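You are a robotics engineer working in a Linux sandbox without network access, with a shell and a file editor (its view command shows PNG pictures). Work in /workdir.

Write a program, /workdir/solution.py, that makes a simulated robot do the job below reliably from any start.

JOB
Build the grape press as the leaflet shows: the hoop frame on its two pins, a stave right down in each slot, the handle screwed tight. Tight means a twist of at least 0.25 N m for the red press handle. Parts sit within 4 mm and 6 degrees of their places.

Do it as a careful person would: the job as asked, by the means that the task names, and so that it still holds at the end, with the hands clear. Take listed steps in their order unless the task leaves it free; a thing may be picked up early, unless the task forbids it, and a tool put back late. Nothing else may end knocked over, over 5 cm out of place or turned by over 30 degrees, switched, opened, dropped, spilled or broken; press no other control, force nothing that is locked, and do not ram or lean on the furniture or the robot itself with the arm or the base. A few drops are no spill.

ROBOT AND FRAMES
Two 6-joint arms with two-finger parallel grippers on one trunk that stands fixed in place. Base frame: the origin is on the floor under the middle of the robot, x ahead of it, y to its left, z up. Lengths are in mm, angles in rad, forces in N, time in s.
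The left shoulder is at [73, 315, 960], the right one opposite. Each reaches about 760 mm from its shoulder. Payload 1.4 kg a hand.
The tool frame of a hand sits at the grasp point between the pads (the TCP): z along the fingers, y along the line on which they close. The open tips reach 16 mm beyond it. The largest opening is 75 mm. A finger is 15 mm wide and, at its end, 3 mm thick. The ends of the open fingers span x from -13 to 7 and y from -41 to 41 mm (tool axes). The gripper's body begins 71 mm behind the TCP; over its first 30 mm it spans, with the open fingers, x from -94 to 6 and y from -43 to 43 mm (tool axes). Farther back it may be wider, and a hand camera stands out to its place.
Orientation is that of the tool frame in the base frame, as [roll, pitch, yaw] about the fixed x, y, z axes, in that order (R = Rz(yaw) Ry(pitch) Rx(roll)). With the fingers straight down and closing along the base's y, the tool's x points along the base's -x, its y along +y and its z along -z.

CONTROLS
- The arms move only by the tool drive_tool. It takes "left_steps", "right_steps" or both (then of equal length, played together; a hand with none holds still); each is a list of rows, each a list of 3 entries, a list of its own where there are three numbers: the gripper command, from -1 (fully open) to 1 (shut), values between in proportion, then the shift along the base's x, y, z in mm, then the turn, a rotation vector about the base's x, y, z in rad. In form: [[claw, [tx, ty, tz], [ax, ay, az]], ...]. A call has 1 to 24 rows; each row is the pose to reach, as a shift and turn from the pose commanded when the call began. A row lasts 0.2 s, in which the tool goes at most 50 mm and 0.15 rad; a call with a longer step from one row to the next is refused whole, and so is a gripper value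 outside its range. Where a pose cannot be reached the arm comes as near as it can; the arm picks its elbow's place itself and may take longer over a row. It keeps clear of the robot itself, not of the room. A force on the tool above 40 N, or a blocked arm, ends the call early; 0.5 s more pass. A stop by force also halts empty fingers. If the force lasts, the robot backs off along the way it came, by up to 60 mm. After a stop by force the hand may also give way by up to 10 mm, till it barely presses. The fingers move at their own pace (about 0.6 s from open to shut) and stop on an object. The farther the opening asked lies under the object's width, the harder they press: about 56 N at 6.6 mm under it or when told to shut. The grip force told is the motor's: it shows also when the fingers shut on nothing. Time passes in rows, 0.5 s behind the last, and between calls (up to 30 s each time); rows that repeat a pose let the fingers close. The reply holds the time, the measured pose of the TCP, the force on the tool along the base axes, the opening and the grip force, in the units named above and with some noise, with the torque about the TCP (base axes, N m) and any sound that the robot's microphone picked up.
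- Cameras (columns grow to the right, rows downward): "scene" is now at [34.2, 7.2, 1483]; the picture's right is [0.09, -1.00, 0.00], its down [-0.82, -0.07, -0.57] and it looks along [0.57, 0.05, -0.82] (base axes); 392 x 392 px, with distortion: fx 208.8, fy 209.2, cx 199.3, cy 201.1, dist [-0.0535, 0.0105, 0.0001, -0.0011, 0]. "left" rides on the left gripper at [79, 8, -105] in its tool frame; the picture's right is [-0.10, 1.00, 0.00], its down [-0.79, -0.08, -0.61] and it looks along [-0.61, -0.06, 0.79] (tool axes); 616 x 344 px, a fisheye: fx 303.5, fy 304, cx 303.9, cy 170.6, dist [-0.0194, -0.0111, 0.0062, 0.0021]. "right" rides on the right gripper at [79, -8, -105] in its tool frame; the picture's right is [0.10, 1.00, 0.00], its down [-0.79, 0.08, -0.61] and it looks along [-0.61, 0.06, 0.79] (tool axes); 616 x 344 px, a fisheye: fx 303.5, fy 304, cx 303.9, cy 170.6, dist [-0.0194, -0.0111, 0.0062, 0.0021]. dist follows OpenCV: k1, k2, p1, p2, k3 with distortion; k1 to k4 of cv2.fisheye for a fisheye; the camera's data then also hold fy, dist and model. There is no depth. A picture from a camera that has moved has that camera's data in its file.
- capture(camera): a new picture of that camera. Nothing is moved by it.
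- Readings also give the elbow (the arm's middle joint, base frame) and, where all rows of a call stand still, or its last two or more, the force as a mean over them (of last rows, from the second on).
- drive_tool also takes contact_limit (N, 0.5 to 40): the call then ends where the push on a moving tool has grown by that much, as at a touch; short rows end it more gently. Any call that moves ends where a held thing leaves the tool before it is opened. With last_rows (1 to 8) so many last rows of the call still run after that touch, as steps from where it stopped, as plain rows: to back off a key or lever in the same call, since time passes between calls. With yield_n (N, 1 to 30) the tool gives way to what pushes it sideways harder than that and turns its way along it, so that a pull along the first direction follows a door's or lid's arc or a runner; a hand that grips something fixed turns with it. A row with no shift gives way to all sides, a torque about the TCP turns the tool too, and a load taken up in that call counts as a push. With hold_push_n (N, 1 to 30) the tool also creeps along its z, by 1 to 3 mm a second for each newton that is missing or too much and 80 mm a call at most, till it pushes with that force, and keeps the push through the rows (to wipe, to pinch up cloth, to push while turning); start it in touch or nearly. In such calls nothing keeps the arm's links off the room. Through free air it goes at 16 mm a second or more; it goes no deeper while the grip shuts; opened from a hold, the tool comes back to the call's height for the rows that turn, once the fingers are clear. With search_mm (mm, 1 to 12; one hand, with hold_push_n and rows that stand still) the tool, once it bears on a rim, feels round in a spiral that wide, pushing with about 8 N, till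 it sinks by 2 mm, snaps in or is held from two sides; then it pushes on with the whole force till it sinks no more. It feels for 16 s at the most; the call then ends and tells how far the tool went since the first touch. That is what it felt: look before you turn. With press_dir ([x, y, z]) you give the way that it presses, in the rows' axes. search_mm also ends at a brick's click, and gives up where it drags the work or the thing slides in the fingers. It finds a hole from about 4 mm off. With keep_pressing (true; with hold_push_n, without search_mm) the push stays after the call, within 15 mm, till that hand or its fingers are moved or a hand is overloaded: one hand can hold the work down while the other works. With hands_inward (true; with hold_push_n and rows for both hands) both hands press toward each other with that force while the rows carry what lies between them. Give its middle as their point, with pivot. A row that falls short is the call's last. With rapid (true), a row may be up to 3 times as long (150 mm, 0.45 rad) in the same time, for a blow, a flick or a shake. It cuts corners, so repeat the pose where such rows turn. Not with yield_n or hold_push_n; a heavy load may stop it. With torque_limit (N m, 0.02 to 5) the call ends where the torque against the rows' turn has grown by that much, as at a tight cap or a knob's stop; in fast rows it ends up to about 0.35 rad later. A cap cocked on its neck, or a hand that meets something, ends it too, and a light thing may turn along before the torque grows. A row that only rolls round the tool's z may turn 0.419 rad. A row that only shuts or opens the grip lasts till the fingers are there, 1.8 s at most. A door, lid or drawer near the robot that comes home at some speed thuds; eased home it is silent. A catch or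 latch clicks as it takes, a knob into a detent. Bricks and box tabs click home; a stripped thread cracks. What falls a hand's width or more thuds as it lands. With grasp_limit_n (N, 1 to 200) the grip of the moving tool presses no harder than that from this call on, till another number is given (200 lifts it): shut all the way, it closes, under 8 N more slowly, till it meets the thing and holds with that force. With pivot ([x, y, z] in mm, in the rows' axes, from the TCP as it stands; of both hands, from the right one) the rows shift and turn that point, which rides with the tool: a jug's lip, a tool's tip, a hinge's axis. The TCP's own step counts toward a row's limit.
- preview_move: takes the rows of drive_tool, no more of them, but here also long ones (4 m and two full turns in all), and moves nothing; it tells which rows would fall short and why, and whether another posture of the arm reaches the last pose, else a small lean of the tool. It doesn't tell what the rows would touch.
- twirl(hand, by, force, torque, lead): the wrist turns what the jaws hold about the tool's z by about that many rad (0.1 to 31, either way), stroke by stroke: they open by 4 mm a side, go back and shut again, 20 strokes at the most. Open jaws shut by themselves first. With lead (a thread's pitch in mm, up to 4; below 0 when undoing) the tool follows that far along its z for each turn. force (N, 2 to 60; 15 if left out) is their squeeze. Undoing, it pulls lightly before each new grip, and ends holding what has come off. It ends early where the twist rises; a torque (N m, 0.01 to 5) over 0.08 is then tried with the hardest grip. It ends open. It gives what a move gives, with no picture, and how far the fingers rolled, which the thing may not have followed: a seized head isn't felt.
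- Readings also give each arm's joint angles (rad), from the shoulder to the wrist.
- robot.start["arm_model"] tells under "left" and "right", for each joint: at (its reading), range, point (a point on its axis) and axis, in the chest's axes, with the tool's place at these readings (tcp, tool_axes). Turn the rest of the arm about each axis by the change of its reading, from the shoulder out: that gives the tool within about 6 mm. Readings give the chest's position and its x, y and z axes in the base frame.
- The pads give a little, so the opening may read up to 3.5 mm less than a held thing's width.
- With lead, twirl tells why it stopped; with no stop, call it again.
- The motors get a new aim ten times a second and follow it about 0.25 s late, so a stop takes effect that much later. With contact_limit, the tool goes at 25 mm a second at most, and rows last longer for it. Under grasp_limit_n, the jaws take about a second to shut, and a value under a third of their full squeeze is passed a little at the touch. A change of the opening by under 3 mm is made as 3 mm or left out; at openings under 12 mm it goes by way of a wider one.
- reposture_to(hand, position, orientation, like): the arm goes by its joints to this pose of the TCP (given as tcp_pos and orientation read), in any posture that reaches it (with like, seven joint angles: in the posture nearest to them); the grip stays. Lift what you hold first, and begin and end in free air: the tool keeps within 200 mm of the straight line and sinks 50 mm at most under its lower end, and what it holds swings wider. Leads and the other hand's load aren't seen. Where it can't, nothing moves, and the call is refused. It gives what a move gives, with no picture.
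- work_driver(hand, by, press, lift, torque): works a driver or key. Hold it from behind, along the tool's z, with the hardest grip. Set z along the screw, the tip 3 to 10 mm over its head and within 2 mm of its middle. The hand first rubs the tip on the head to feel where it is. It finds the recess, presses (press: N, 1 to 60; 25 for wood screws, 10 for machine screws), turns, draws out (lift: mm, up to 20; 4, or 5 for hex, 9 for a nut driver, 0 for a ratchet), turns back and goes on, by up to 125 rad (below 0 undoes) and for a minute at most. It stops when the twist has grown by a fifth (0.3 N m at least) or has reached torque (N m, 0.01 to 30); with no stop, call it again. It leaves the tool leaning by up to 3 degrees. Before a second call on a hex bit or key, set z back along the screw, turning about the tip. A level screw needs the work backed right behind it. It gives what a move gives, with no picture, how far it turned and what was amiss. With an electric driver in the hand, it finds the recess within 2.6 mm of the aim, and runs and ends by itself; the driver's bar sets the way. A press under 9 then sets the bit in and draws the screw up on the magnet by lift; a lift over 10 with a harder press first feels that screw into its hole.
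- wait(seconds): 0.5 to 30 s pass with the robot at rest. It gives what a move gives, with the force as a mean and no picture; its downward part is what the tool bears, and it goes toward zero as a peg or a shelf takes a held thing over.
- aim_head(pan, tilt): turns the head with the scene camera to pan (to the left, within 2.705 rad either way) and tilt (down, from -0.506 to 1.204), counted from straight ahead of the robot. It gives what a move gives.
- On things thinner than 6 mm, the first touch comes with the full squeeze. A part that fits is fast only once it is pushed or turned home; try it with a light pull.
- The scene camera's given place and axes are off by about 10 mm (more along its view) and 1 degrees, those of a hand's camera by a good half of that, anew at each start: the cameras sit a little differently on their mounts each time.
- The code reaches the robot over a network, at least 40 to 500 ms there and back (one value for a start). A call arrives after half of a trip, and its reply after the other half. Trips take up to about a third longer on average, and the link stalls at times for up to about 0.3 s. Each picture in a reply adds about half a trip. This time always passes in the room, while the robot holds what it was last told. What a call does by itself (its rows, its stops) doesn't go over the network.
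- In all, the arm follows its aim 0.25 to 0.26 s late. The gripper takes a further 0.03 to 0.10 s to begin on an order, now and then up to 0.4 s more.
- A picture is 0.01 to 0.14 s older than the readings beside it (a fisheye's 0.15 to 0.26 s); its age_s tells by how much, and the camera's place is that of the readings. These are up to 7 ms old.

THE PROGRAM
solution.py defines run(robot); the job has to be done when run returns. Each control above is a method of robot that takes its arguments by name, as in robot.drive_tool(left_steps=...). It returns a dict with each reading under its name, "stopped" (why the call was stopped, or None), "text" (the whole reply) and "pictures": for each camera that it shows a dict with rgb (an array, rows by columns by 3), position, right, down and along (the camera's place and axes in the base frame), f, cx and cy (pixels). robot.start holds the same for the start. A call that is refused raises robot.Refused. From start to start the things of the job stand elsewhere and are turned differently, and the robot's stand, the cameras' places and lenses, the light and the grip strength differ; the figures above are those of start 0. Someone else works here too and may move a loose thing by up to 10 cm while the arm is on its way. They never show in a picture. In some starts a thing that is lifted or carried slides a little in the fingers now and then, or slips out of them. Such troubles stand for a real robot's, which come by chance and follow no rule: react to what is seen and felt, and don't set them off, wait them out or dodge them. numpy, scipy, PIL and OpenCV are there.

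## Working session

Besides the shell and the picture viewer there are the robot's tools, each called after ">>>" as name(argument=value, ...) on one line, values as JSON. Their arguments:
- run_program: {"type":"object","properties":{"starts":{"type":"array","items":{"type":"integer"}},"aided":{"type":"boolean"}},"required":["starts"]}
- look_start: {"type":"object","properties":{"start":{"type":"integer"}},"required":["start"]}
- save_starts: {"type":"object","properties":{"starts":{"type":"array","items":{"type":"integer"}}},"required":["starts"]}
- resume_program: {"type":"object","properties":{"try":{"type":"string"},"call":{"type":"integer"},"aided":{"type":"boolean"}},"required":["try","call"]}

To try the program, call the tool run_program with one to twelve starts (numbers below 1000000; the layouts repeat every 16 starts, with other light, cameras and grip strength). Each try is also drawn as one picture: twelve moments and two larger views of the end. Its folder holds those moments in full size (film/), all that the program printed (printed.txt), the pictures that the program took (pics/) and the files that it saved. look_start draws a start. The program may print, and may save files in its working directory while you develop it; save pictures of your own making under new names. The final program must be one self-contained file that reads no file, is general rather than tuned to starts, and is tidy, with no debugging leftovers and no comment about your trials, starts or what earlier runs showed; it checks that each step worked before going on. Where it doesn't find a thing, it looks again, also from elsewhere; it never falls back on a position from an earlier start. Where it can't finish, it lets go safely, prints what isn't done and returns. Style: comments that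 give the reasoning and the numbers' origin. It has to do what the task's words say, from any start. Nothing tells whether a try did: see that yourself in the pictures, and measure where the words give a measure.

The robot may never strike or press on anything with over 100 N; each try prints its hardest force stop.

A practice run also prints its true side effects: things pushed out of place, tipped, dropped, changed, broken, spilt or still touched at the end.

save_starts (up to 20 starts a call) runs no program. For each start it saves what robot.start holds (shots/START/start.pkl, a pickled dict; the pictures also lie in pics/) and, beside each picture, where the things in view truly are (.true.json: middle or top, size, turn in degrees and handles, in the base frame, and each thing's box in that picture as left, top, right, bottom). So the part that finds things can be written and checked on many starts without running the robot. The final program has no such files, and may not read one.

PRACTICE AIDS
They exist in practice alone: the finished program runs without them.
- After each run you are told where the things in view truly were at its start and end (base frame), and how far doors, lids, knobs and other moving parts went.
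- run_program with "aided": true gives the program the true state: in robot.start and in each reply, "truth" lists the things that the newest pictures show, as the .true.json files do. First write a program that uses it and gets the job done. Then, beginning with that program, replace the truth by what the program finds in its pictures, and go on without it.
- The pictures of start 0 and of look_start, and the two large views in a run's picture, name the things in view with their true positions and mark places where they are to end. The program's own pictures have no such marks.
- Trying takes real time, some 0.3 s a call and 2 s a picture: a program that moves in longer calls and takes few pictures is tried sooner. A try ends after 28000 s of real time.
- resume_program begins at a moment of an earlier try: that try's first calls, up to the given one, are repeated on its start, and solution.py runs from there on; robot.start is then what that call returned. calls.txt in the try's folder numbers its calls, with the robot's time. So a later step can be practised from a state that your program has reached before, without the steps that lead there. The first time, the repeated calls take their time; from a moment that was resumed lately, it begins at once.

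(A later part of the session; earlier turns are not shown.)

```bash
cd /workdir && wc -l src/*.py && cat dev/b.sh
```

```text
   181 src/a_geom.py
   450 src/b_vision.py
   197 src/c_parts.py
   214 src/d_arm.py
   356 src/e_world.py
   158 src/f_plan.py
   475 src/g_hands.py
   324 src/h_job.py
  2355 total
#!/bin/bash
# dev build: dev/b.sh "args of dev_run" [extra code on stdin with -]
cd /workdir; { cat src/*.py dev/hooks.py | sed "s/^        if merits\[best\] < /        DEV['merits'] = '%.2f vs %.2f' % (merits[best], np.max(merits * others))\n&/"; [ "$2" = "-" ] && cat; echo "def run(robot): dev_run(robot, $1)"; } > solution.py; python -c "import ast;ast.parse(open('/workdir/solution.py').read())"
```

```bash
cd /workdir && cat src/d_arm.py
```

```text
# ----------------------------------------------------------------------------------------------
# An arm: what its readings mean, and how to move it truly
# ----------------------------------------------------------------------------------------------

STIFFNESS = np.array([80e3, 80e3, 80e3, 10e3, 10e3, 10e3])  # N mm per rad of a joint's lag, from lag against force
# By how much friction holds each joint behind its command, turning backward and forward, as measured at rest.
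LAGS = np.array([[-3.0, -13.0, -9.0, -1.0, -5.5, -5.0], [4.0, 11.5, 2.5, 4.5, 4.5, 3.0]]) * 1e-3
RUN_UP = np.array([10.0, 0.0, 0.0, 0.0, 9.0, 9.0]) * 1e-3  # more than the backlash of the joints that bear no weight
# An arm's errors, sized from comparing its readings with its camera: the six joints' zeros; the sag of three joints;
# two links' lengths and the sideways offset; a step at the tool; a step at the shoulder; and a rest that is local.
REST_ERROR = np.array([0.5, 0.5, 0.5, 2e-3, 2e-3, 2e-3])
ERROR_SIZE = np.r_[0.01, 0.02, 0.02, 0.055, 0.025, 0.035, 0.01, 0.01, 0.01, 3.0, 3.0, 3.0,
                   1.0, 1.0, 3.0, 6e-3, 6e-3, 1e-3, 12.0, 6.0, 7.0, 8e-3, 8e-3, 1e-3, REST_ERROR]
NO_WRENCH = np.zeros(6)


class Setback(Exception):
    """A step did not work; it can be tried again."""


def wrench_of(force, lever=(0.0, 0.0, 0.0)):
    """The wrench of a force that acts lever away from the TCP."""
    return np.r_[force, np.cross(lever, force)]


def true_pose(side, q, errors):
    upper, fore, hand = np.sin(np.cumsum(q[1:4]) - [0.0, FOREARM_BEND, 0.0])
    q = q + errors[:6]
    q[1:4] += errors[6:9] * [0.6 * upper + 0.4 * fore, fore, hand]  # sag grows with the weight's lever
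    elbow, wrist, T = links(side, q)
    shoulder = ARM_AXIS[side] + rot_z(q[0]) @ SHOULDER
    T[:3, 3] += errors[9:12] @ [(elbow - shoulder) / UPPER_ARM, (wrist - elbow) / FOREARM, toward(q[0] + np.pi / 2)]
    T = shifted(T @ moved(np.eye(4), errors[12:18]), -shoulder)
    return moved(shifted(moved(np.eye(4), errors[18:24]) @ T, shoulder), errors[24:])


class Arm(Placed):
    """T is the tool's true pose as far as it is known. Paths are lists of joint angles, one for each row."""

    def __init__(self, robot, side, on_reply):
        self.robot, self.side, self.on_reply = robot, side, on_reply
        self.axis, self.errors = ARM_AXIS[side], np.zeros(len(ERROR_SIZE))
        self.parent, self.step, self.lags, self.turned = None, np.zeros(6), LAGS.copy(), np.zeros(6)
        self.load, self.claw, self.q = None, -1.0, None
        self.hand = Body('hand', hand_shape(OPEN), np.eye(4))
        self.hand.parent = self
        self.read(robot.start)
        self.forget()

    def read(self, reply):
        turn = Rotation.from_euler('xyz', reply[self.side + '_orientation']).as_matrix()
        self.q = joints_for(self.side, pose(turn, reply[self.side + '_tcp_pos']))
        self.posture, self.width = list(reply[self.side + '_joint angles']), reply[self.side + '_grip_width']
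        self.local, self.hand.shape = self.pose_at(self.q), hand_shape(round(self.width * 2) / 2)

    def distance(self, points):
        """From the arm's upright axis."""
        return np.linalg.norm(np.asarray(points)[..., :2] - self.axis[:2], axis=-1)

    def pose_at(self, q):
        return true_pose(self.side, q, self.errors)

    def slopes(self):
        return slopes(lambda errors: true_pose(self.side, self.q, errors), self.errors)

    def correct(self, change):
        self.errors = self.errors + change
        self.local = self.pose_at(self.q)

    def solve(self, T, rounds=3):
        """The joint readings at which the tool truly has the pose T."""
        told = T
        for _ in range(rounds):
            q = joints_for(self.side, told)
            told = T @ inv(self.pose_at(q)) @ forward(self.side, q)
        return joints_for(self.side, told)

    def forget(self):
        """Rows count from the pose last commanded, which is unknown at first, after a stop and after a push by force."""
        self.aim, self.led, self.commanded, self.in_step = self.q, self.q, forward(self.side, self.q), False

    def resync(self):
        """Makes the commanded pose known again, if need be: it becomes the present one, which also ends any push."""
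        if not self.in_step:
            self.forget()
            turn = Rotation.from_matrix(self.commanded[:3, :3]).as_euler('xyz')
            with contextlib.suppress(self.robot.Refused):
                self.on_reply(self.robot.reposture_to(hand=self.side, position=self.commanded[:3, 3].tolist(),
                                                      orientation=turn.tolist(), like=self.posture))
                self.in_step = True

    def drive(self, steps, **options):
        """Plays rows of shift and turn with the present grip."""
        rows = [[self.claw, step[:3].tolist(), step[3:].tolist()] for step in steps]
        try:
            reply = self.robot.drive_tool(**{self.side + '_steps': rows}, **options)
        except self.robot.Refused as refusal:
            raise Setback(f'a move of the {self.side} arm was refused: {refusal}') from refusal
        self.on_reply(reply)
        # A row that falls short also ends the call; only the text tells of that.
        trouble = reply['stopped'] or next((line for line in reply['text'].splitlines() if 'out of reach' in line), None)
        if trouble or options:
            self.forget()
        if trouble:
            raise Setback(trouble)

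    def send(self, poses):
        """Plays commanded poses, with more rows between them where a step would be too long."""
        rows, last = [], self.commanded
        for T in poses:
            step = step_between(last, T)
            n = int(max(np.linalg.norm(step[:3]) / 48.0, np.linalg.norm(step[3:]) / 0.145)) + 1
            rows += [moved(last, step * (k + 1) / n) for k in range(n)]
            last = T
        for part in np.array_split(np.array(rows), (len(rows) + 23) // 24):
            self.drive([step_between(self.commanded, T) for T in part])
            self.commanded = part[-1]

    def lead(self, q, wrench):
        """How far the joints' commands must lead for the tool to exert the wrench and bear its load."""
        if self.load is not None:
            lever = self.pose_at(q)[:3, :3] @ apply(self.load.local, self.load.shape.box.mean(0))
            wrench = wrench + wrench_of(WEIGHTS[self.load.kind] * UP, lever)
        return slopes(lambda angles: forward(self.side, angles), q).T @ wrench / STIFFNESS if wrench.any() else 0.0

    def follow(self, path, wrench=NO_WRENCH, hold=1):
        """Goes along the path, each joint led by its lag. The wrench may be one for each row."""
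        poses = []
        for q, exerted in zip(path, np.broadcast_to(wrench, (len(path), 6))):
            led = q + self.lead(q, exerted)
            change, self.aim, self.led = led - self.led, q, led
            back = (change * self.turned < 0.0) & (np.abs(change) > 6e-4)
            self.turned = np.where(back, change, self.turned + np.copysign(change, self.turned))  # since it last reversed
            lag = np.where(self.turned < 0.0, *self.lags)
            lag[1] *= 0.1 + 0.9 * self.distance(forward(self.side, q)[:3, 3]) / 480.0  # grows with the load
            poses.append(forward(self.side, np.clip(led + lag, LOWEST - RESERVE, HIGHEST + RESERVE)))
        self.send(poses + poses[-1:] * hold)

    def learn_lags(self):
        """To be called at rest in free air. The joints stick and slip, so one miss counts only in part."""
        ran = np.abs(self.turned) > np.where(RUN_UP > 0.0, 0.005, 0.05)
        miss = self.aim - self.q
        miss[1:4] -= miss[2] * np.array([-0.5, 1.0, -0.5])  # noise in the readings, where it hardly moves the tool
        self.lags[(self.turned >= 0.0).astype(int), np.arange(6)] += 0.25 * ran * np.clip(miss, -0.006, 0.006)
        self.lags = np.clip(self.lags, LAGS - 0.005, LAGS + 0.005)

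    def insist(self, most=3.0):
        """Brings the tool to the height aimed at, against a sticking shoulder or with up to most N on what is under it."""
        force, give = 0.0, np.sum(slopes(lambda q: forward(self.side, q), self.aim)[2] ** 2 / STIFFNESS)  # mm a newton
        while abs(self.shortfall()[2]) > 1.8 and abs(force) < most:
            force += np.sign(force or self.shortfall()[2]) * np.clip(abs(self.shortfall()[2]) / give, 0.6, most - abs(force) + 0.01)
            self.follow([self.aim], wrench_of(force * UP), hold=0)
            if force * self.shortfall()[2] < 0.0:
                break

    def shortfall(self):
        return self.pose_at(self.aim)[:3, 3] - self.at

    def line(self, T, pace):
        """The path straight from the pose aimed at to T, at up to pace mm a row."""
        start = self.pose_at(self.aim)
        step = step_between(start, T)
        n = int(max(np.linalg.norm(step[:3]), 300.0 * np.linalg.norm(step[3:])) / pace) + 1
        return [self.solve(moved(start, step * (k + 1) / n)) for k in range(n)]

    def slide(self, by, pace=12.0, insist=0.0):
        """Shifts the tool straight; returns by how much it falls short, as a vector."""
        self.follow(self.line(shifted(self.pose_at(self.aim), by), pace))
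        self.insist(insist)
        return self.shortfall()

    def wiggle(self, point):
        """Turns the tool to and fro about the upright through the point, till what has jammed under it sinks."""
        start, about = self.pose_at(self.aim), upright(*point)
        for turn in (0.045, -0.045, 0.0):
            if self.shortfall()[2] < -8.0:
                self.follow(self.line(spun(about, turn) @ inv(about) @ start, 7.0))
        return self.shortfall()

    def settle(self, T, path=(), rounds=5):
        """Comes to rest at T in free air, ready to go straight down from there.

        The three sideways joints always come from the same side, so their backlash repeats. Sinking leaves
        them as they are, so the run-up is repeated till they stand right."""
        q = self.solve(T)
        for tries in range(rounds):
            if tries == 3:  # a miss that lasts may lie in the commanded pose
                self.in_step = False
                self.resync()
            self.follow([*path] + [q - share * RUN_UP for share in (1.0, 1.0, 0.6, 0.3, 0.0)])
            if np.linalg.norm((T[:3, 3] - self.at) / [12.0, 12.0, 30.0]) > 1.0:  # more than friction and sag explain
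                self.in_step = False
                raise Setback(f'the {self.side} arm did not get to its place')
            self.learn_lags()
            path, miss = (), step_between(self.pose_at(np.where(RUN_UP > 0.0, self.q, q)), T)
            if np.linalg.norm(miss[:3]) < 0.8 and np.linalg.norm(miss[3:]) < 0.006:
                break
        if self.shortfall()[2] > 3.0:
            self.insist()

    def rise(self, height):
        """Goes straight up by the height, or as far as the joints allow."""
        path = self.line(shifted(self.pose_at(self.aim), height * UP), 15.0)
        self.follow([self.aim, *itertools.takewhile(lambda q: leeway(q) > min(leeway(self.aim) - 0.01, 0.02), path)])

    def aim_grip(self, width):
        """Sets the opening for the rows to come; 0 holds with the full force."""
        self.claw = float(np.clip(1.0 - 2.0 * width / OPEN, -1.0, 1.0))

    def open_to(self, width):
        self.aim_grip(width)
        self.send([self.commanded] * 2)
```

```bash
cd /workdir && cat src/e_world.py
```

```text
# ----------------------------------------------------------------------------------------------
# What is where
# ----------------------------------------------------------------------------------------------

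class Filter:
    """One Kalman filter over the errors of everything that is placed. A picture measures one thing against another."""

    def __init__(self):
        self.P, self.slots = np.zeros((0, 0)), {}

    def reset(self, member, covariance):
        """Gives a member a fresh doubt about its place on its parent."""
        if member not in self.slots:
            self.slots[member] = slice(len(self.P), len(self.P) + len(covariance))
            self.P = block_diag(self.P, covariance)
        slot = self.slots[member]
        self.P[slot, :] = self.P[:, slot] = 0.0
        self.P[slot, slot] = covariance

    def widen(self, member, covariance):
        self.P[self.slots[member], self.slots[member]] += covariance

    def own_doubt(self, member):
        return self.P[self.slots[member], self.slots[member]]

    def relative(self, body, other):
        """The steps of the body against the other per unit of each error, and their covariance."""
        H = np.zeros((6, len(self.P)))
        for sign, member in ((1.0, body), (-1.0, other)):
            while member is not None:
                if member in self.slots:
                    lever = np.eye(6)
                    lever[:3, 3:] = np.cross(np.eye(3), body.at - member.at).T
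                    H[:, self.slots[member]] += sign * lever @ member.slopes()
                member = member.parent
        return H, H @ self.P @ H.T + doubt(0.15, 0.15, 0.05, 0.05)

    def absorb(self, H, before, step, after):
        """Takes in a measured step that has narrowed the covariance from before to after."""
        gain = np.linalg.solve(before, H @ self.P).T
        self.P = self.P - gain @ (before - after) @ gain.T
        self.P = (self.P + self.P.T) / 2
        change = gain @ step
        for member, slot in self.slots.items():
            member.correct(change[slot])

    def drift(self, arm, kept):
        """An arm's local error is partly another after it has moved."""
        rest = slice(self.slots[arm].stop - 6, self.slots[arm].stop)
        self.P[rest, :] *= kept
        self.P[:, rest] *= kept
        self.P[rest, rest] += np.diag((1.0 - kept ** 2) * REST_ERROR ** 2)
        arm.correct(np.r_[np.zeros(len(ERROR_SIZE) - 6), (kept - 1.0) * arm.errors[-6:]])


LOOSE = ('base', 'rack', 'frame', 'board', 'strainer', 'block', 'block', 'block', 'collar', 'handle')  # large ones first
SMALL = ('strainer', 'board', 'block', 'collar', 'handle')
ENOUGH_POINTS = 35  # fewer edge points than this match by chance too often
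STAVE_MATCH = 0.6  # where a stave is missing, its neighbours' edges still match up to half of its own


def doubt_in_fingers(part, held, slide, swing, give):
    """The covariance of a part that is held at this pose. It can slide and swing along the pads; across them
    they give a little, though not to a light stave."""
    give *= 0.15 if part.kind == 'stave' else 1.0
    return carried(np.diag([slide, 0.35, slide, give, swing, give]) ** 2, held[:3, 3] - PINCH)


class World:
    """The two arms, their cameras and the parts."""

    def __init__(self, robot):
        self.robot, self.filter, self.bodies, self.eyes, self.teal = robot, Filter(), [], {}, {}
        self.arms = [Arm(robot, side, self.note) for side in ARM_AXIS]
        self.ahead = robot.start['head pan, tilt'][0]  # the head starts out facing the job
        self.tops, self.top_view = {'table': np.zeros((0, 2)), 'teal': np.zeros((0, 2))}, None
        self.sure, self.ghosts = set(), []  # bodies that a hand's camera has confirmed, and ones it has disproved
        self.unturned = set()  # bodies whose features have yet to tell their yaw
        for arm in self.arms:
            self.filter.reset(arm, np.diag(ERROR_SIZE ** 2))
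            # Large as the single errors are, they leave the tool within some millimetres of its reading.
            H, before = self.filter.relative(arm, None)
            self.filter.absorb(H, before, np.zeros(6), np.linalg.inv(np.linalg.inv(before) + np.linalg.inv(doubt(7.0, 7.0, 90, 90))))

    def note(self, reply):
        for arm in self.arms:
            before = arm.q
            arm.read(reply)
            way = np.linalg.norm(arm.q - before)
            if way > 0.003:
                self.filter.drift(arm, 0.9 * np.exp(-way / 0.8))

    def all(self, kind):
        return [body for body in self.bodies if body.kind == kind]

    def one(self, kind):
        return self.all(kind)[0]

    def put(self, body, T, parent, covariance):
        """Notes a body's new place."""
        if body not in self.bodies:
            self.bodies.append(body)
        body.place(T, parent)
        self.filter.reset(body, covariance)
        self.sure.discard(body)

    def forget(self, body):
        self.bodies = [other for other in self.bodies if not other.rides_on(body)]

    def screens(self):
        return self.bodies + [arm.hand for arm in self.arms]

    def capture(self, arm=None):
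        """A picture from an arm's camera, or from the head's."""
        name = arm.side if arm else 'scene'
        reply = self.robot.capture(camera=name)
        view = View(reply['pictures'][name], self.teal.get(name))
        self.teal.setdefault(name, view.teal)
        told = inv(forward(name, arm.q)) @ view.given if arm else view.given
        if name not in self.eyes:
            self.eyes[name] = Placed()
            self.eyes[name].place(arm.T @ told if arm else told, arm)
            self.filter.reset(self.eyes[name], doubt(4.0, 4.0, 0.4, 0.4) if arm else doubt(10.0, 14.0, 0.9, 0.9))
        view.place(self.eyes[name].T, self.eyes[name])
        return view

    def try_fit(self, view, group):
        """The share of a rigid group's edges that can be matched, and what the filter would learn from that."""
        H, before = self.filter.relative(group[0], view)
        match, after = track(view, group, self.screens(), before)
        step, group[0].step = group[0].step, np.zeros(6)
        return match * (sum(body.seen for body in group) >= 15), (H, before, step, after)

    def loosen(self, body, view):
        """Allows for a mishap: a load that slid or swung between the pads, a thing nudged, an arm off its model."""
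        if body.parent is view.parent.parent and body.kind == 'stave':  # the holding hand's camera cannot tell a swing
            self.filter.widen(body, block_diag(16.0 * np.outer(body.local[:3, 2], body.local[:3, 2]), np.zeros((3, 3))))
        elif body.parent in self.arms:
            self.filter.widen(body, doubt_in_fingers(body, body.local, 4.0, 0.14, 0.02))
        else:
            self.filter.widen(body, doubt(3.0, 0.0, 0.0, 1.5) if body.parent is None else doubt(1.0, 3.0, 1.5, 4.0))
            if body.parent is None and view.parent.parent is not None:
                self.filter.widen(view.parent.parent, block_diag(np.zeros((len(ERROR_SIZE) - 6,) * 2), doubt(2.5, 1.5, 0.2, 0.2)))

    def measure(self, view, group):
        """Fits a rigid group and, if enough of its edges match, learns from it. Returns whether they did.
        A good fit matches 0.55 to 1 of them, a chance one about 0.3."""
        match, lesson = self.try_fit(view, group)
        if match < 0.85 and group[0] in self.filter.slots:
            kept = self.filter.P.copy()
            self.loosen(group[0], view)
            looser = self.try_fit(view, group)
            if looser[0] > max(match, 0.4) + 0.06:
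                match, lesson = looser
            else:
                self.filter.P = kept
        group[0].match = match
        if match > 0.4:
            self.filter.absorb(*lesson)
        return match > 0.4

    def group(self, body):
        """The body, and what rides on it at a well-known place."""
        riders = [other for other in self.bodies if other is not body and other.rides_on(body)]
        return [body] + [other for other in riders if np.trace(self.filter.own_doubt(other)[:3, :3]) < 12.0]

    def share_in_sight(self, view, body):
        """The share of its edge points in sight; or that of one of its riders, if more."""
        return max(len(visible_edges(view, part, self.screens())[0]) / len(part.shape.edges_from(apply(inv(part.T), view.at))[0])
                   for part in self.group(body)[:4])

    def look(self, arm, *singles, hanging=0.0):
        """Takes a picture and learns from all that stands near on the table, then from each of the singles, which
        may hang that far over their places. What has moved is sought round about. Returns the view and what was seen."""
        view, seen = self.capture(arm), []
        if arm and arm.width > OPEN - 1.0:  # open fingers show how the camera sits on its mount
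            self.measure(view, [arm.hand])
        near = [body for body in self.standing()
                if (arm is None or np.linalg.norm(body.at - view.at) < 620.0) and self.share_in_sight(view, body) > 0.12]
        missed = []
        for body in sorted(near, key=lambda body: -body.shape.box[1, 0] / np.linalg.norm(body.at - view.at)):
            (seen if self.measure(view, [b for b in self.group(body) if b is body or b not in singles]) else missed).append(body)
        seen += [body for body in missed if self.share_in_sight(view, body) > 0.25 and self.locate(view, body, body.at, 130.0)]
        for body in singles:
            if body.parent is not None:
                self.find_height(view, body, hanging)
                if (self.orient(view, body) if body in self.unturned else self.measure(view, [body])) and body.seen >= ENOUGH_POINTS:
                    seen.append(body)
            elif body in self.unturned and body in seen and not self.orient(view, body):
                seen.remove(body)
        if arm:
            self.sure.update(body for body in seen if body in singles or (body.match > 0.55 and self.share_in_sight(view, body) > 0.3))
        return view, seen

    def find_height(self, view, body, most):
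        """Lifts a body, by up to most, if it fits clearly better there. Upright edges alone would fit at any height."""
        home, lifts, matches = body.T, np.arange(0.0, most, 6.0), []
        for lift in lifts:
            body.place(shifted(home, lift * UP), body.parent)
            matches.append(self.try_fit(view, [body])[0] * (lift == 0.0 or body.seen >= 50))
        better = len(lifts) and max(matches) > max(matches[0] + 0.1, 0.7)
        body.place(shifted(home, lifts[np.argmax(matches)] * UP) if better else home, body.parent)

    def locate(self, view, body, middle, radius):
        """Seeks a body on the table by its colour, checks the likely places by their edges, and takes the best."""
        riders = [other for other in self.bodies if other is not body and other.rides_on(body)]
        screens = [other for other in self.screens() if not other.rides_on(body)]
        former, best, merit = body.T, None, 0.0
        rough = doubt(9.0, 1.5, 0.4, 7.0)
        shape = SHAPES['full rack'] if body.kind == 'rack' and len(riders) > 8 else body.shape
        for score, T in find(view, shape, screens + self.ghosts * (not view.fisheye), middle, radius, self.table()):
            body.place(T)
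            search(view, [body] + riders, screens + [body] + riders, doubt(16.0, 1.5, 0.4, 8.0) if len(body.shape.points) > 200 else rough)
            match = track(view, [body] + riders, screens + [body] + riders, rough / 9.0)[0]
            if match > (0.6 if view.fisheye and body.kind in SMALL else 0.45) and score * match > max(merit, 0.2):
                best, merit = upright(*body.at[:2], TABLE_Z, body.yaw), score * match
        body.place(former)
        if best is None:
            return False
        self.put(body, best, None, doubt(12.0, 0.2, 0.05, 6.0))
        H, before = self.filter.relative(body, view)
        self.filter.absorb(H, before, np.zeros(6), np.linalg.inv(np.linalg.inv(before) + np.linalg.inv(doubt(3.0, 6.0, 90, 90))))
        self.measure(view, [body] + riders)
        if body.kind in ('base', 'frame'):
            self.unturned.add(body)
        return True

    def orient(self, view, body):
        """Tries a body's features at every yaw. If one stands out, the body is turned to it. Returns whether it was."""
        shape, former, yaws_found, merits = SHAPES[body.kind + ' features'], body.T, [], []
        slight = doubt(0.7, 0.3, 0.1, 0.4 * np.degrees(shape.turns[1]))
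        for turn in shape.turns:
            body.place(spun(former, turn), body.parent)
            features = Body('features', shape, body.T)
            contrast = search(view, [features], self.screens(), slight, tries=60)
            if contrast > 0.1:
                fit(view, [features], self.screens(), slight, 2.0)
            yaws_found.append(features.yaw)
            merits.append(contrast * features.match * ramp(features.seen, 0.0, 25.0))
        best = np.argmax(merits)
        others = np.abs(wrap(shape.turns - shape.turns[best], shape.turns[-1] + shape.turns[1])) > 0.3
        if merits[best] < 0.15 + 1.5 * np.max(merits * others):  # in plain sight they give about 0.5, at a wrong yaw under 0.1
            body.place(former, body.parent)
            return False
        body.place(spun(former, yaws_found[best] - bearing(former[:3, 0])), body.parent)
        self.filter.reset(body, doubt(4.0, 0.2, 0.05, 3.0) if body.parent is None else doubt(0.5, 2.5, 0.7, 3.0))
        self.unturned.discard(body)
        return self.measure(view, self.group(body))

    def survey_view(self):
        """A picture from the head's camera. It adds to two outlines: of all that may be the table top, and of what surely is."""
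        view = self.top_view = self.capture()
        for stuff, known in self.tops.items():
            plain = cv2.morphologyEx((view.stuff[stuff] > 0.6).astype(np.uint8), cv2.MORPH_OPEN, np.ones((3, 3)))
            _, labels, sizes, _ = cv2.connectedComponentsWithStats(cv2.dilate(plain, np.ones((2, 2))))
            self.tops[stuff] = hull(np.r_[known, np.argwhere((labels == 1 + np.argmax(sizes[1:, cv2.CC_STAT_AREA])) & (plain > 0))[:, ::-1]])
        return view

    def table(self, surely=False):
        """The table top's outline, by the head camera's place as it is now known."""
        return self.top_view.on_level(self.tops['teal' if surely else 'table'], TABLE_Z)

    def standing(self):
        return [body for body in self.bodies if body.parent is None]

    def missing(self):
        return list((Counter(LOOSE) - Counter(body.kind for body in self.bodies)).elements())

    def discover(self, view):
        """Seeks all that hasn't been found yet."""
        for kind in self.missing():
            middle = self.one('base').at if self.all('base') else 550.0 * toward(self.ahead)
            body = Body(kind, SHAPES[kind], np.eye(4))
            staves = [Body('stave', SHAPES['stave'], pocket, body) for pocket in POCKETS if kind == 'rack']
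            self.bodies += staves
            if self.locate(view, body, middle, 640.0):
                for stave in staves:
                    self.put(stave, stave.T, body, doubt(0.8, 0.3, 1.0, 2.0))
            else:
                self.forget(body)


# ----------------------------------------------------------------------------------------------
# Keeping clear
# ----------------------------------------------------------------------------------------------

def eased(rows):
    """Shares of a way that takes so many rows at full pace. It ends slowly, for the arm trails and would cut corners."""
    return 0.5 - 0.5 * np.cos(np.linspace(0.0, np.pi, int(1.3 * rows) + 3 if rows > 1e-4 else 0)[1:])


class Room:
    """What stands in an arm's way at this moment."""
    AMPLE = 25.0  # gaps are told up to this

    def __init__(self, world, arm, ignore=()):
        self.arm = arm
        self.things = [body for body in world.screens() if not any(body.rides_on(other) for other in (arm, *ignore))]
        self.backs = [inv(body.T) for body in self.things]
        self.middles = np.array([body.middle for body in self.things])
        self.radii = np.array([np.linalg.norm(np.ptp(body.shape.box, axis=0)) / 2 for body in self.things])

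    def gap(self, T, width, load=None):
        """The least gap around the hand at the pose T, around a load that it holds, and around the forearm."""
        spheres = hand_spheres(round(width))
        if load is not None:
            points = apply(load.local, load.shape.points[::2])
            spheres = np.r_[spheres, np.c_[points, np.zeros(len(points))]]
        forearm = np.linspace(*links(self.arm.side, joints_for(self.arm.side, T))[:2], 9)
        return min(self.gap_around(apply(T, spheres[:, :3]), spheres[:, 3]), self.gap_around(forearm, np.full(9, 50.0)))

    def gap_around(self, P, radii):
        gap = min(self.AMPLE, np.min(P[:, 2] - radii) - TABLE_Z)
        low, high = (P - radii[:, None]).min(0), (P + radii[:, None]).max(0)
        apart = np.linalg.norm(self.middles - np.clip(self.middles, low, high), axis=1) - self.radii
        for k in np.flatnonzero(apart < gap):
            shape, local = self.things[k].shape, apply(self.backs[k], P)
            near = np.max(np.maximum(shape.box[0] - local, local - shape.box[1]), 1) - radii < gap
            if near.any():
                gap = min(gap, np.min(shape.distance(local[near]) - radii[near]))
        return gap

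    def raised(self, q, level):
        """The joints with the tool lifted to the level, and drawn in as far as that needs."""
        T = forward(self.arm.side, q)
        if T[2, 3] >= level:
            return q
        for inward in np.arange(0.0, 200.0, 10.0):
            up = joints_for(self.arm.side, shifted(T, (level - T[2, 3]) * UP - inward * toward(q[0])))
            if up[2] > LOWEST[2] + 0.05:
                break
        return np.clip(up, LOWEST, HIGHEST)

    def route(self, goal, width, pace=35.0):
        """A clear path to the goal's joints: up, across by the joints at the lowest level that is free, and down."""
        arm = self.arm
        ends = [arm.pose_at(q) for q in (arm.aim, goal)]
        tight = [min(0.6 * gap, gap) - 1.5 for gap in (self.gap(T, width, arm.load) for T in ends)]
        low = [forward(arm.side, q)[2, 3] for q in (arm.aim, goal)]
        for margin, level in itertools.product((1.0, 0.4), TABLE_Z + np.array([0.0, 100.0, 150.0, 200.0, 240.0, 280.0, 320.0, 360.0])):
            start, end = self.raised(arm.aim, level), self.raised(goal, level)
            far = np.linalg.norm(step_between(forward(arm.side, start), forward(arm.side, end))[:3])
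            path = ([self.raised(arm.aim, z) for z in low[0] + (level - low[0]) * eased((level - low[0]) / pace)]
                    + [start + (end - start) * share for share in eased(max(far / pace, np.abs(end - start).max() / 0.11))]
                    + [self.raised(goal, z) for z in level + (low[1] - level) * eased((level - low[1]) / pace)])
            between = [(a + b) / 2 for a, b in zip(path, path[1:])]
            for T in map(arm.pose_at, path[::-1] + between):
                # Near the ends, and straight over them, the gap may be somewhat smaller than it is there.
                away = [np.linalg.norm((T[:3, 3] - end[:3, 3]) * [0.2, 0.2, 0.01]) for end in ends]
                if self.gap(T, width, arm.load) < min(margin * 18.0, *np.add(tight, away) - 3.0 * (1.0 - margin)):
                    break
            else:
                return path
        raise Setback(f'no clear way for the {arm.side} arm')
```

```bash
cd /workdir && cat src/f_plan.py
```

```text
# ----------------------------------------------------------------------------------------------
# Choosing a grip
# ----------------------------------------------------------------------------------------------

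# A way to hold a part: the fingers' heading and the pinched spot in the part's frame, the height of the
# fingertips' lowest corner, the part's width there, and the opening with which to come and go.
Hold = namedtuple('Hold', 'heading x y tips width opening')
HOLDS = {'strainer': [Hold(0.0, 0.0, 0.0, 7.0, 31.6, 50.0)],
         'board': [Hold(0.0, 0.0, 0.0, 18.5, 40.0, 58.0)],
         'block': [Hold(0.0, x, 0.0, 5.0, 34.0, 48.0) for x in (0.0, -24.0)],
         'collar': [Hold(0.0, 0.0, 0.0, 8.0, 36.8, 56.0)],
         'handle': [Hold(heading, 0.0, 0.0, 7.0, 31.0, 47.0) for heading in (0.0, -0.45, 0.45)],
         'stave': [Hold(0.0, 0.0, 0.0, 98.0, STAVE_THICKNESS, 20.0), Hold(np.pi / 2, 0.0, 0.0, 98.0, STAVE_WIDTH, 35.0)],
         # The frame is taken by a side of its upper hoop, but not where a post thickens it.
         'frame': [Hold(angle + way * np.pi / 2, *(SLOT_AT * toward(angle)[:2]), 63.0, 16.0, 28.0)
                   for angle in np.radians([30, 60, 120, 150]) for way in (-1, 1)]}
# The base is only slid, by a side of its spout or by its wall.
WALLS = ([Hold(np.pi / 2, side * SPOUT_SIDE, -126.0, PAN_FLOOR + 3.0, 3.0, 18.0) for side in (-1, 1)]
         + [Hold(angle + way * np.pi / 2, *((PAN_RADIUS - 2.0) * toward(angle)[:2]), PAN_FLOOR + 3.0, 4.0, 20.0)
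            for angle in np.radians(np.arange(-70, 251, 10)) for way in (-1, 1)])
ANY_WAY, BOTH_WAYS = yaws(12, 360), yaws(180, 360)
ALIKE = {'strainer': ANY_WAY, 'board': ANY_WAY, 'collar': ANY_WAY,  # the turns that leave a part looking the same
         'block': BOTH_WAYS, 'handle': BOTH_WAYS, 'stave': BOTH_WAYS, 'frame': BOTH_WAYS}
# For dragging a part: the radius and the height of its flat top, and those of its hub.
PLATES = {'strainer': (56.0, 3.4), 'board': (56.0, 15.4)}
HUBS = {'strainer': (15.8, 22.0), 'board': (20.0, 30.0), 'collar': (15.6, 22.0), 'handle': (HANDLE_HUB, 25.7)}
TILTS = np.radians([0, 10, 18, 25, 31, 37, 42, 47, 52, 57, 62, 67])

# A part's place: its pose on a parent (None for the table); the height over it at which the part is still in
# free air; the greatest height from which it may be let go; the turns that are equally right; and by how much
# the fingers may open there.
Place = namedtuple('Place', 'parent local entry slack turns play', defaults=[OPEN])
Grip = namedtuple('Grip', 'arm hold G turn place_turn')  # G is the tool's pose in the part's frame


def pose_of(place):
    return place.local if place.parent is None else place.parent.T @ place.local


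def pockets(rack):
    return [Place(rack, pocket, 34.0, 0.0, BOTH_WAYS) for pocket in POCKETS]


def slots(base):
    return [Place(base, upright(*(SLOT_AT * toward(angle))[:2], PAN_FLOOR, angle + np.pi / 2), FRAME_TOP + 9.0, 36.0, BOTH_WAYS)
            for angle in yaws(30, 360)]


def tool_on(hold, tilt, sideways=0.0):
    R = rot_z(hold.heading) @ rot_x(sideways) @ tool_axes(0.0, tilt)
    return pose(R, [hold.x, hold.y, hold.tips - (R @ (TIPS - PINCH))[2]] - R @ PINCH)


def tips_at(point, heading, tilt, roll=0.0):
    R = tool_axes(heading, tilt) @ rot_z(roll)
    return pose(R, point - R @ (TIPS * [np.cos(roll), 1.0, 1.0]))


def awkwardness(arm, poses):
    """How badly the worst of the poses suits the arm; infinite if one is out of reach."""
    worst = 0.0
    for T in poses:
        if leeway(joints_for(arm.side, T)) < -0.25:
            return np.inf
        q = arm.solve(T, 2)
        if leeway(q) < 0.02:
            return np.inf
        worst = max(worst, 1.2 * ramp(leeway(q), 0.4, 0.0) ** 2 + 0.25 * q[4] ** 2 + 0.08 * q[5] ** 2)
    return worst


def best_turn(room, T, turns, G, lifts, opening):
    """Of the equivalent turns, the one at which the hand does best at all the lifts over the pose: (cost, turn)."""
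    options = []
    for turn in turns:
        poses = [shifted(spun(T, turn) @ G, lift * UP) for lift in lifts]
        options.append((awkwardness(room.arm, poses), turn, poses))
    best = (np.inf, 0.0)
    for cost, turn, poses in sorted(options, key=lambda option: option[0]):
        if cost < best[0]:
            gap = min(room.gap(T, opening) for T in poses)
            if gap > 1.0:
                best = min(best, (cost + 0.8 * ramp(gap, 6.0, 1.0), turn))
    return best


def choose_grip(world, arms, part, place, where=None):
    """The best Grip for taking the part (at where, if not where it is) and for putting it in its place; or None.
    Without a place, taking it is enough."""
    best, least = None, np.inf
    rise = [STAVE_LENGTH + 5.0] * (part.kind == 'stave')  # a stave must go straight up till it is over the others
    for arm in arms:
        room = Room(world, arm, ignore=[part, *world.arms])  # the other arm will have made way
        for tilt, hold in itertools.product(TILTS if rise else TILTS[:-2], HOLDS[part.kind]):
            # Leaning fingers reach farther, but their camera sees less of what is under them. A little lean is best.
            G, cost = tool_on(hold, tilt), 1.5 * (tilt - 0.2) ** 2 + 0.01 * abs(hold.x) * (part.kind == 'block')
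            turn = place_turn = 0.0
            if cost < least:
                more, turn = best_turn(room, part.T if where is None else where, ALIKE[part.kind], G, (0.0, 25.0, 55.0, *rise), hold.opening)
                cost += more
            if cost < least and place is not None:
                lifts = (place.slack, (place.slack + place.entry) / 2, place.entry, *rise)
                more, place_turn = best_turn(room, pose_of(place), place.turns, G, lifts, hold.opening)
                cost += more
            if cost < least:
                best, least = Grip(arm, hold, G, turn, place_turn), cost
    return best


def choose_touch(world, options, width, ignore=()):
    """The best way to put the fingertips on something. Each option is a cost, the tool's pose at the touch, and
    the shift that it is to make from there. Returns the arm, the pose and the shift; or None."""
    best, least = None, np.inf
    for arm in world.arms:
        room = Room(world, arm, ignore=[*ignore, *world.arms])
        for cost, T, shift in sorted(options, key=lambda option: option[0]):
            poses = [T, shifted(T, 20.0 * UP), shifted(T, 45.0 * UP), shifted(T, shift / 2), shifted(T, shift)]
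            cost += awkwardness(arm, poses) if cost < least else 0.0
            if cost < least:
                gap = min(room.gap(P, width) for P in poses[:3])
                if gap > 1.5 and cost + 0.8 * ramp(gap, 6.0, 1.5) < least:
                    best, least = (arm, T, shift), cost + 0.8 * ramp(gap, 6.0, 1.5)
    return best


def drag_poses(part, outward, shift):
    """Poses of shut fingers, with their costs, from which they can draw a part along by the shift.

    Up to a tilt of 42 degrees their pads meet its top and hold there. Beyond that they slide, and must reach
    over an edge instead; with the hand rolled on its side they reach the farthest."""
    heading, spots, hooks = bearing(-shift), [], []
    if part.kind == 'block':
        # Drawn by one end, a block also swings into line with the arm.
        spots = [(0.04 * abs(y), apply(part.T, [x, y, 18.0])) for x in (-38.0, 38.0) for y in (-9.0, 0.0, 9.0)]
        across = abs(np.sin(heading - part.yaw))
        hooks = [apply(part.T, [x, 0.0, 12.0]) + (17.0 / across + 11.0) * toward(heading) for x in (-28.0, 28.0) if across > 0.87]
    else:
        hooks = [part.at + (HUBS[part.kind][0] + 11.0) * toward(heading) + (HUBS[part.kind][1] - 6.0) * UP]
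    if part.kind in PLATES:
        radius, z = PLATES[part.kind]
        spots = [(cost, part.at - (radius - inset) * toward(outward) + z * UP) for cost, inset in ((0.0, 18.0), (0.3, 12.0), (0.7, 8.0))]
    return ([(cost + 0.5 * tilt - 0.01 * (point - part.at) @ unit(shift), tips_at(point, outward + swing, tilt))
             for cost, point in spots for swing in (0.0, -0.35, 0.35) for tilt in TILTS[3:7]]
            + [(0.8 + tilt + abs(swing) - 0.01 * (point - part.at) @ toward(outward + np.pi), tips_at(point, heading + swing, tilt, roll))
               for point in hooks for swing in (0.0, -0.25, 0.25) for tilt in TILTS[4:] for roll in (0.0, -np.pi / 2, np.pi / 2)])


def in_the_way(world, body, shifts, margin=12.0):
    """For each other thing on the table, whether the body would come within the margin of it when slid by each of the shifts."""
    hits = {}
    for other in world.standing():
        if other is not body:
            touching = other.footprint()[:, None] - body.footprint()  # the shifts at which the two overlap
            gaps = -depth_in(touching, np.linspace(0.0, 1.0, 9)[:, None, None] * shifts)
            hits[other] = gaps.min(0) < min(margin, gaps[0, 0] - 0.5)
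    return hits
```

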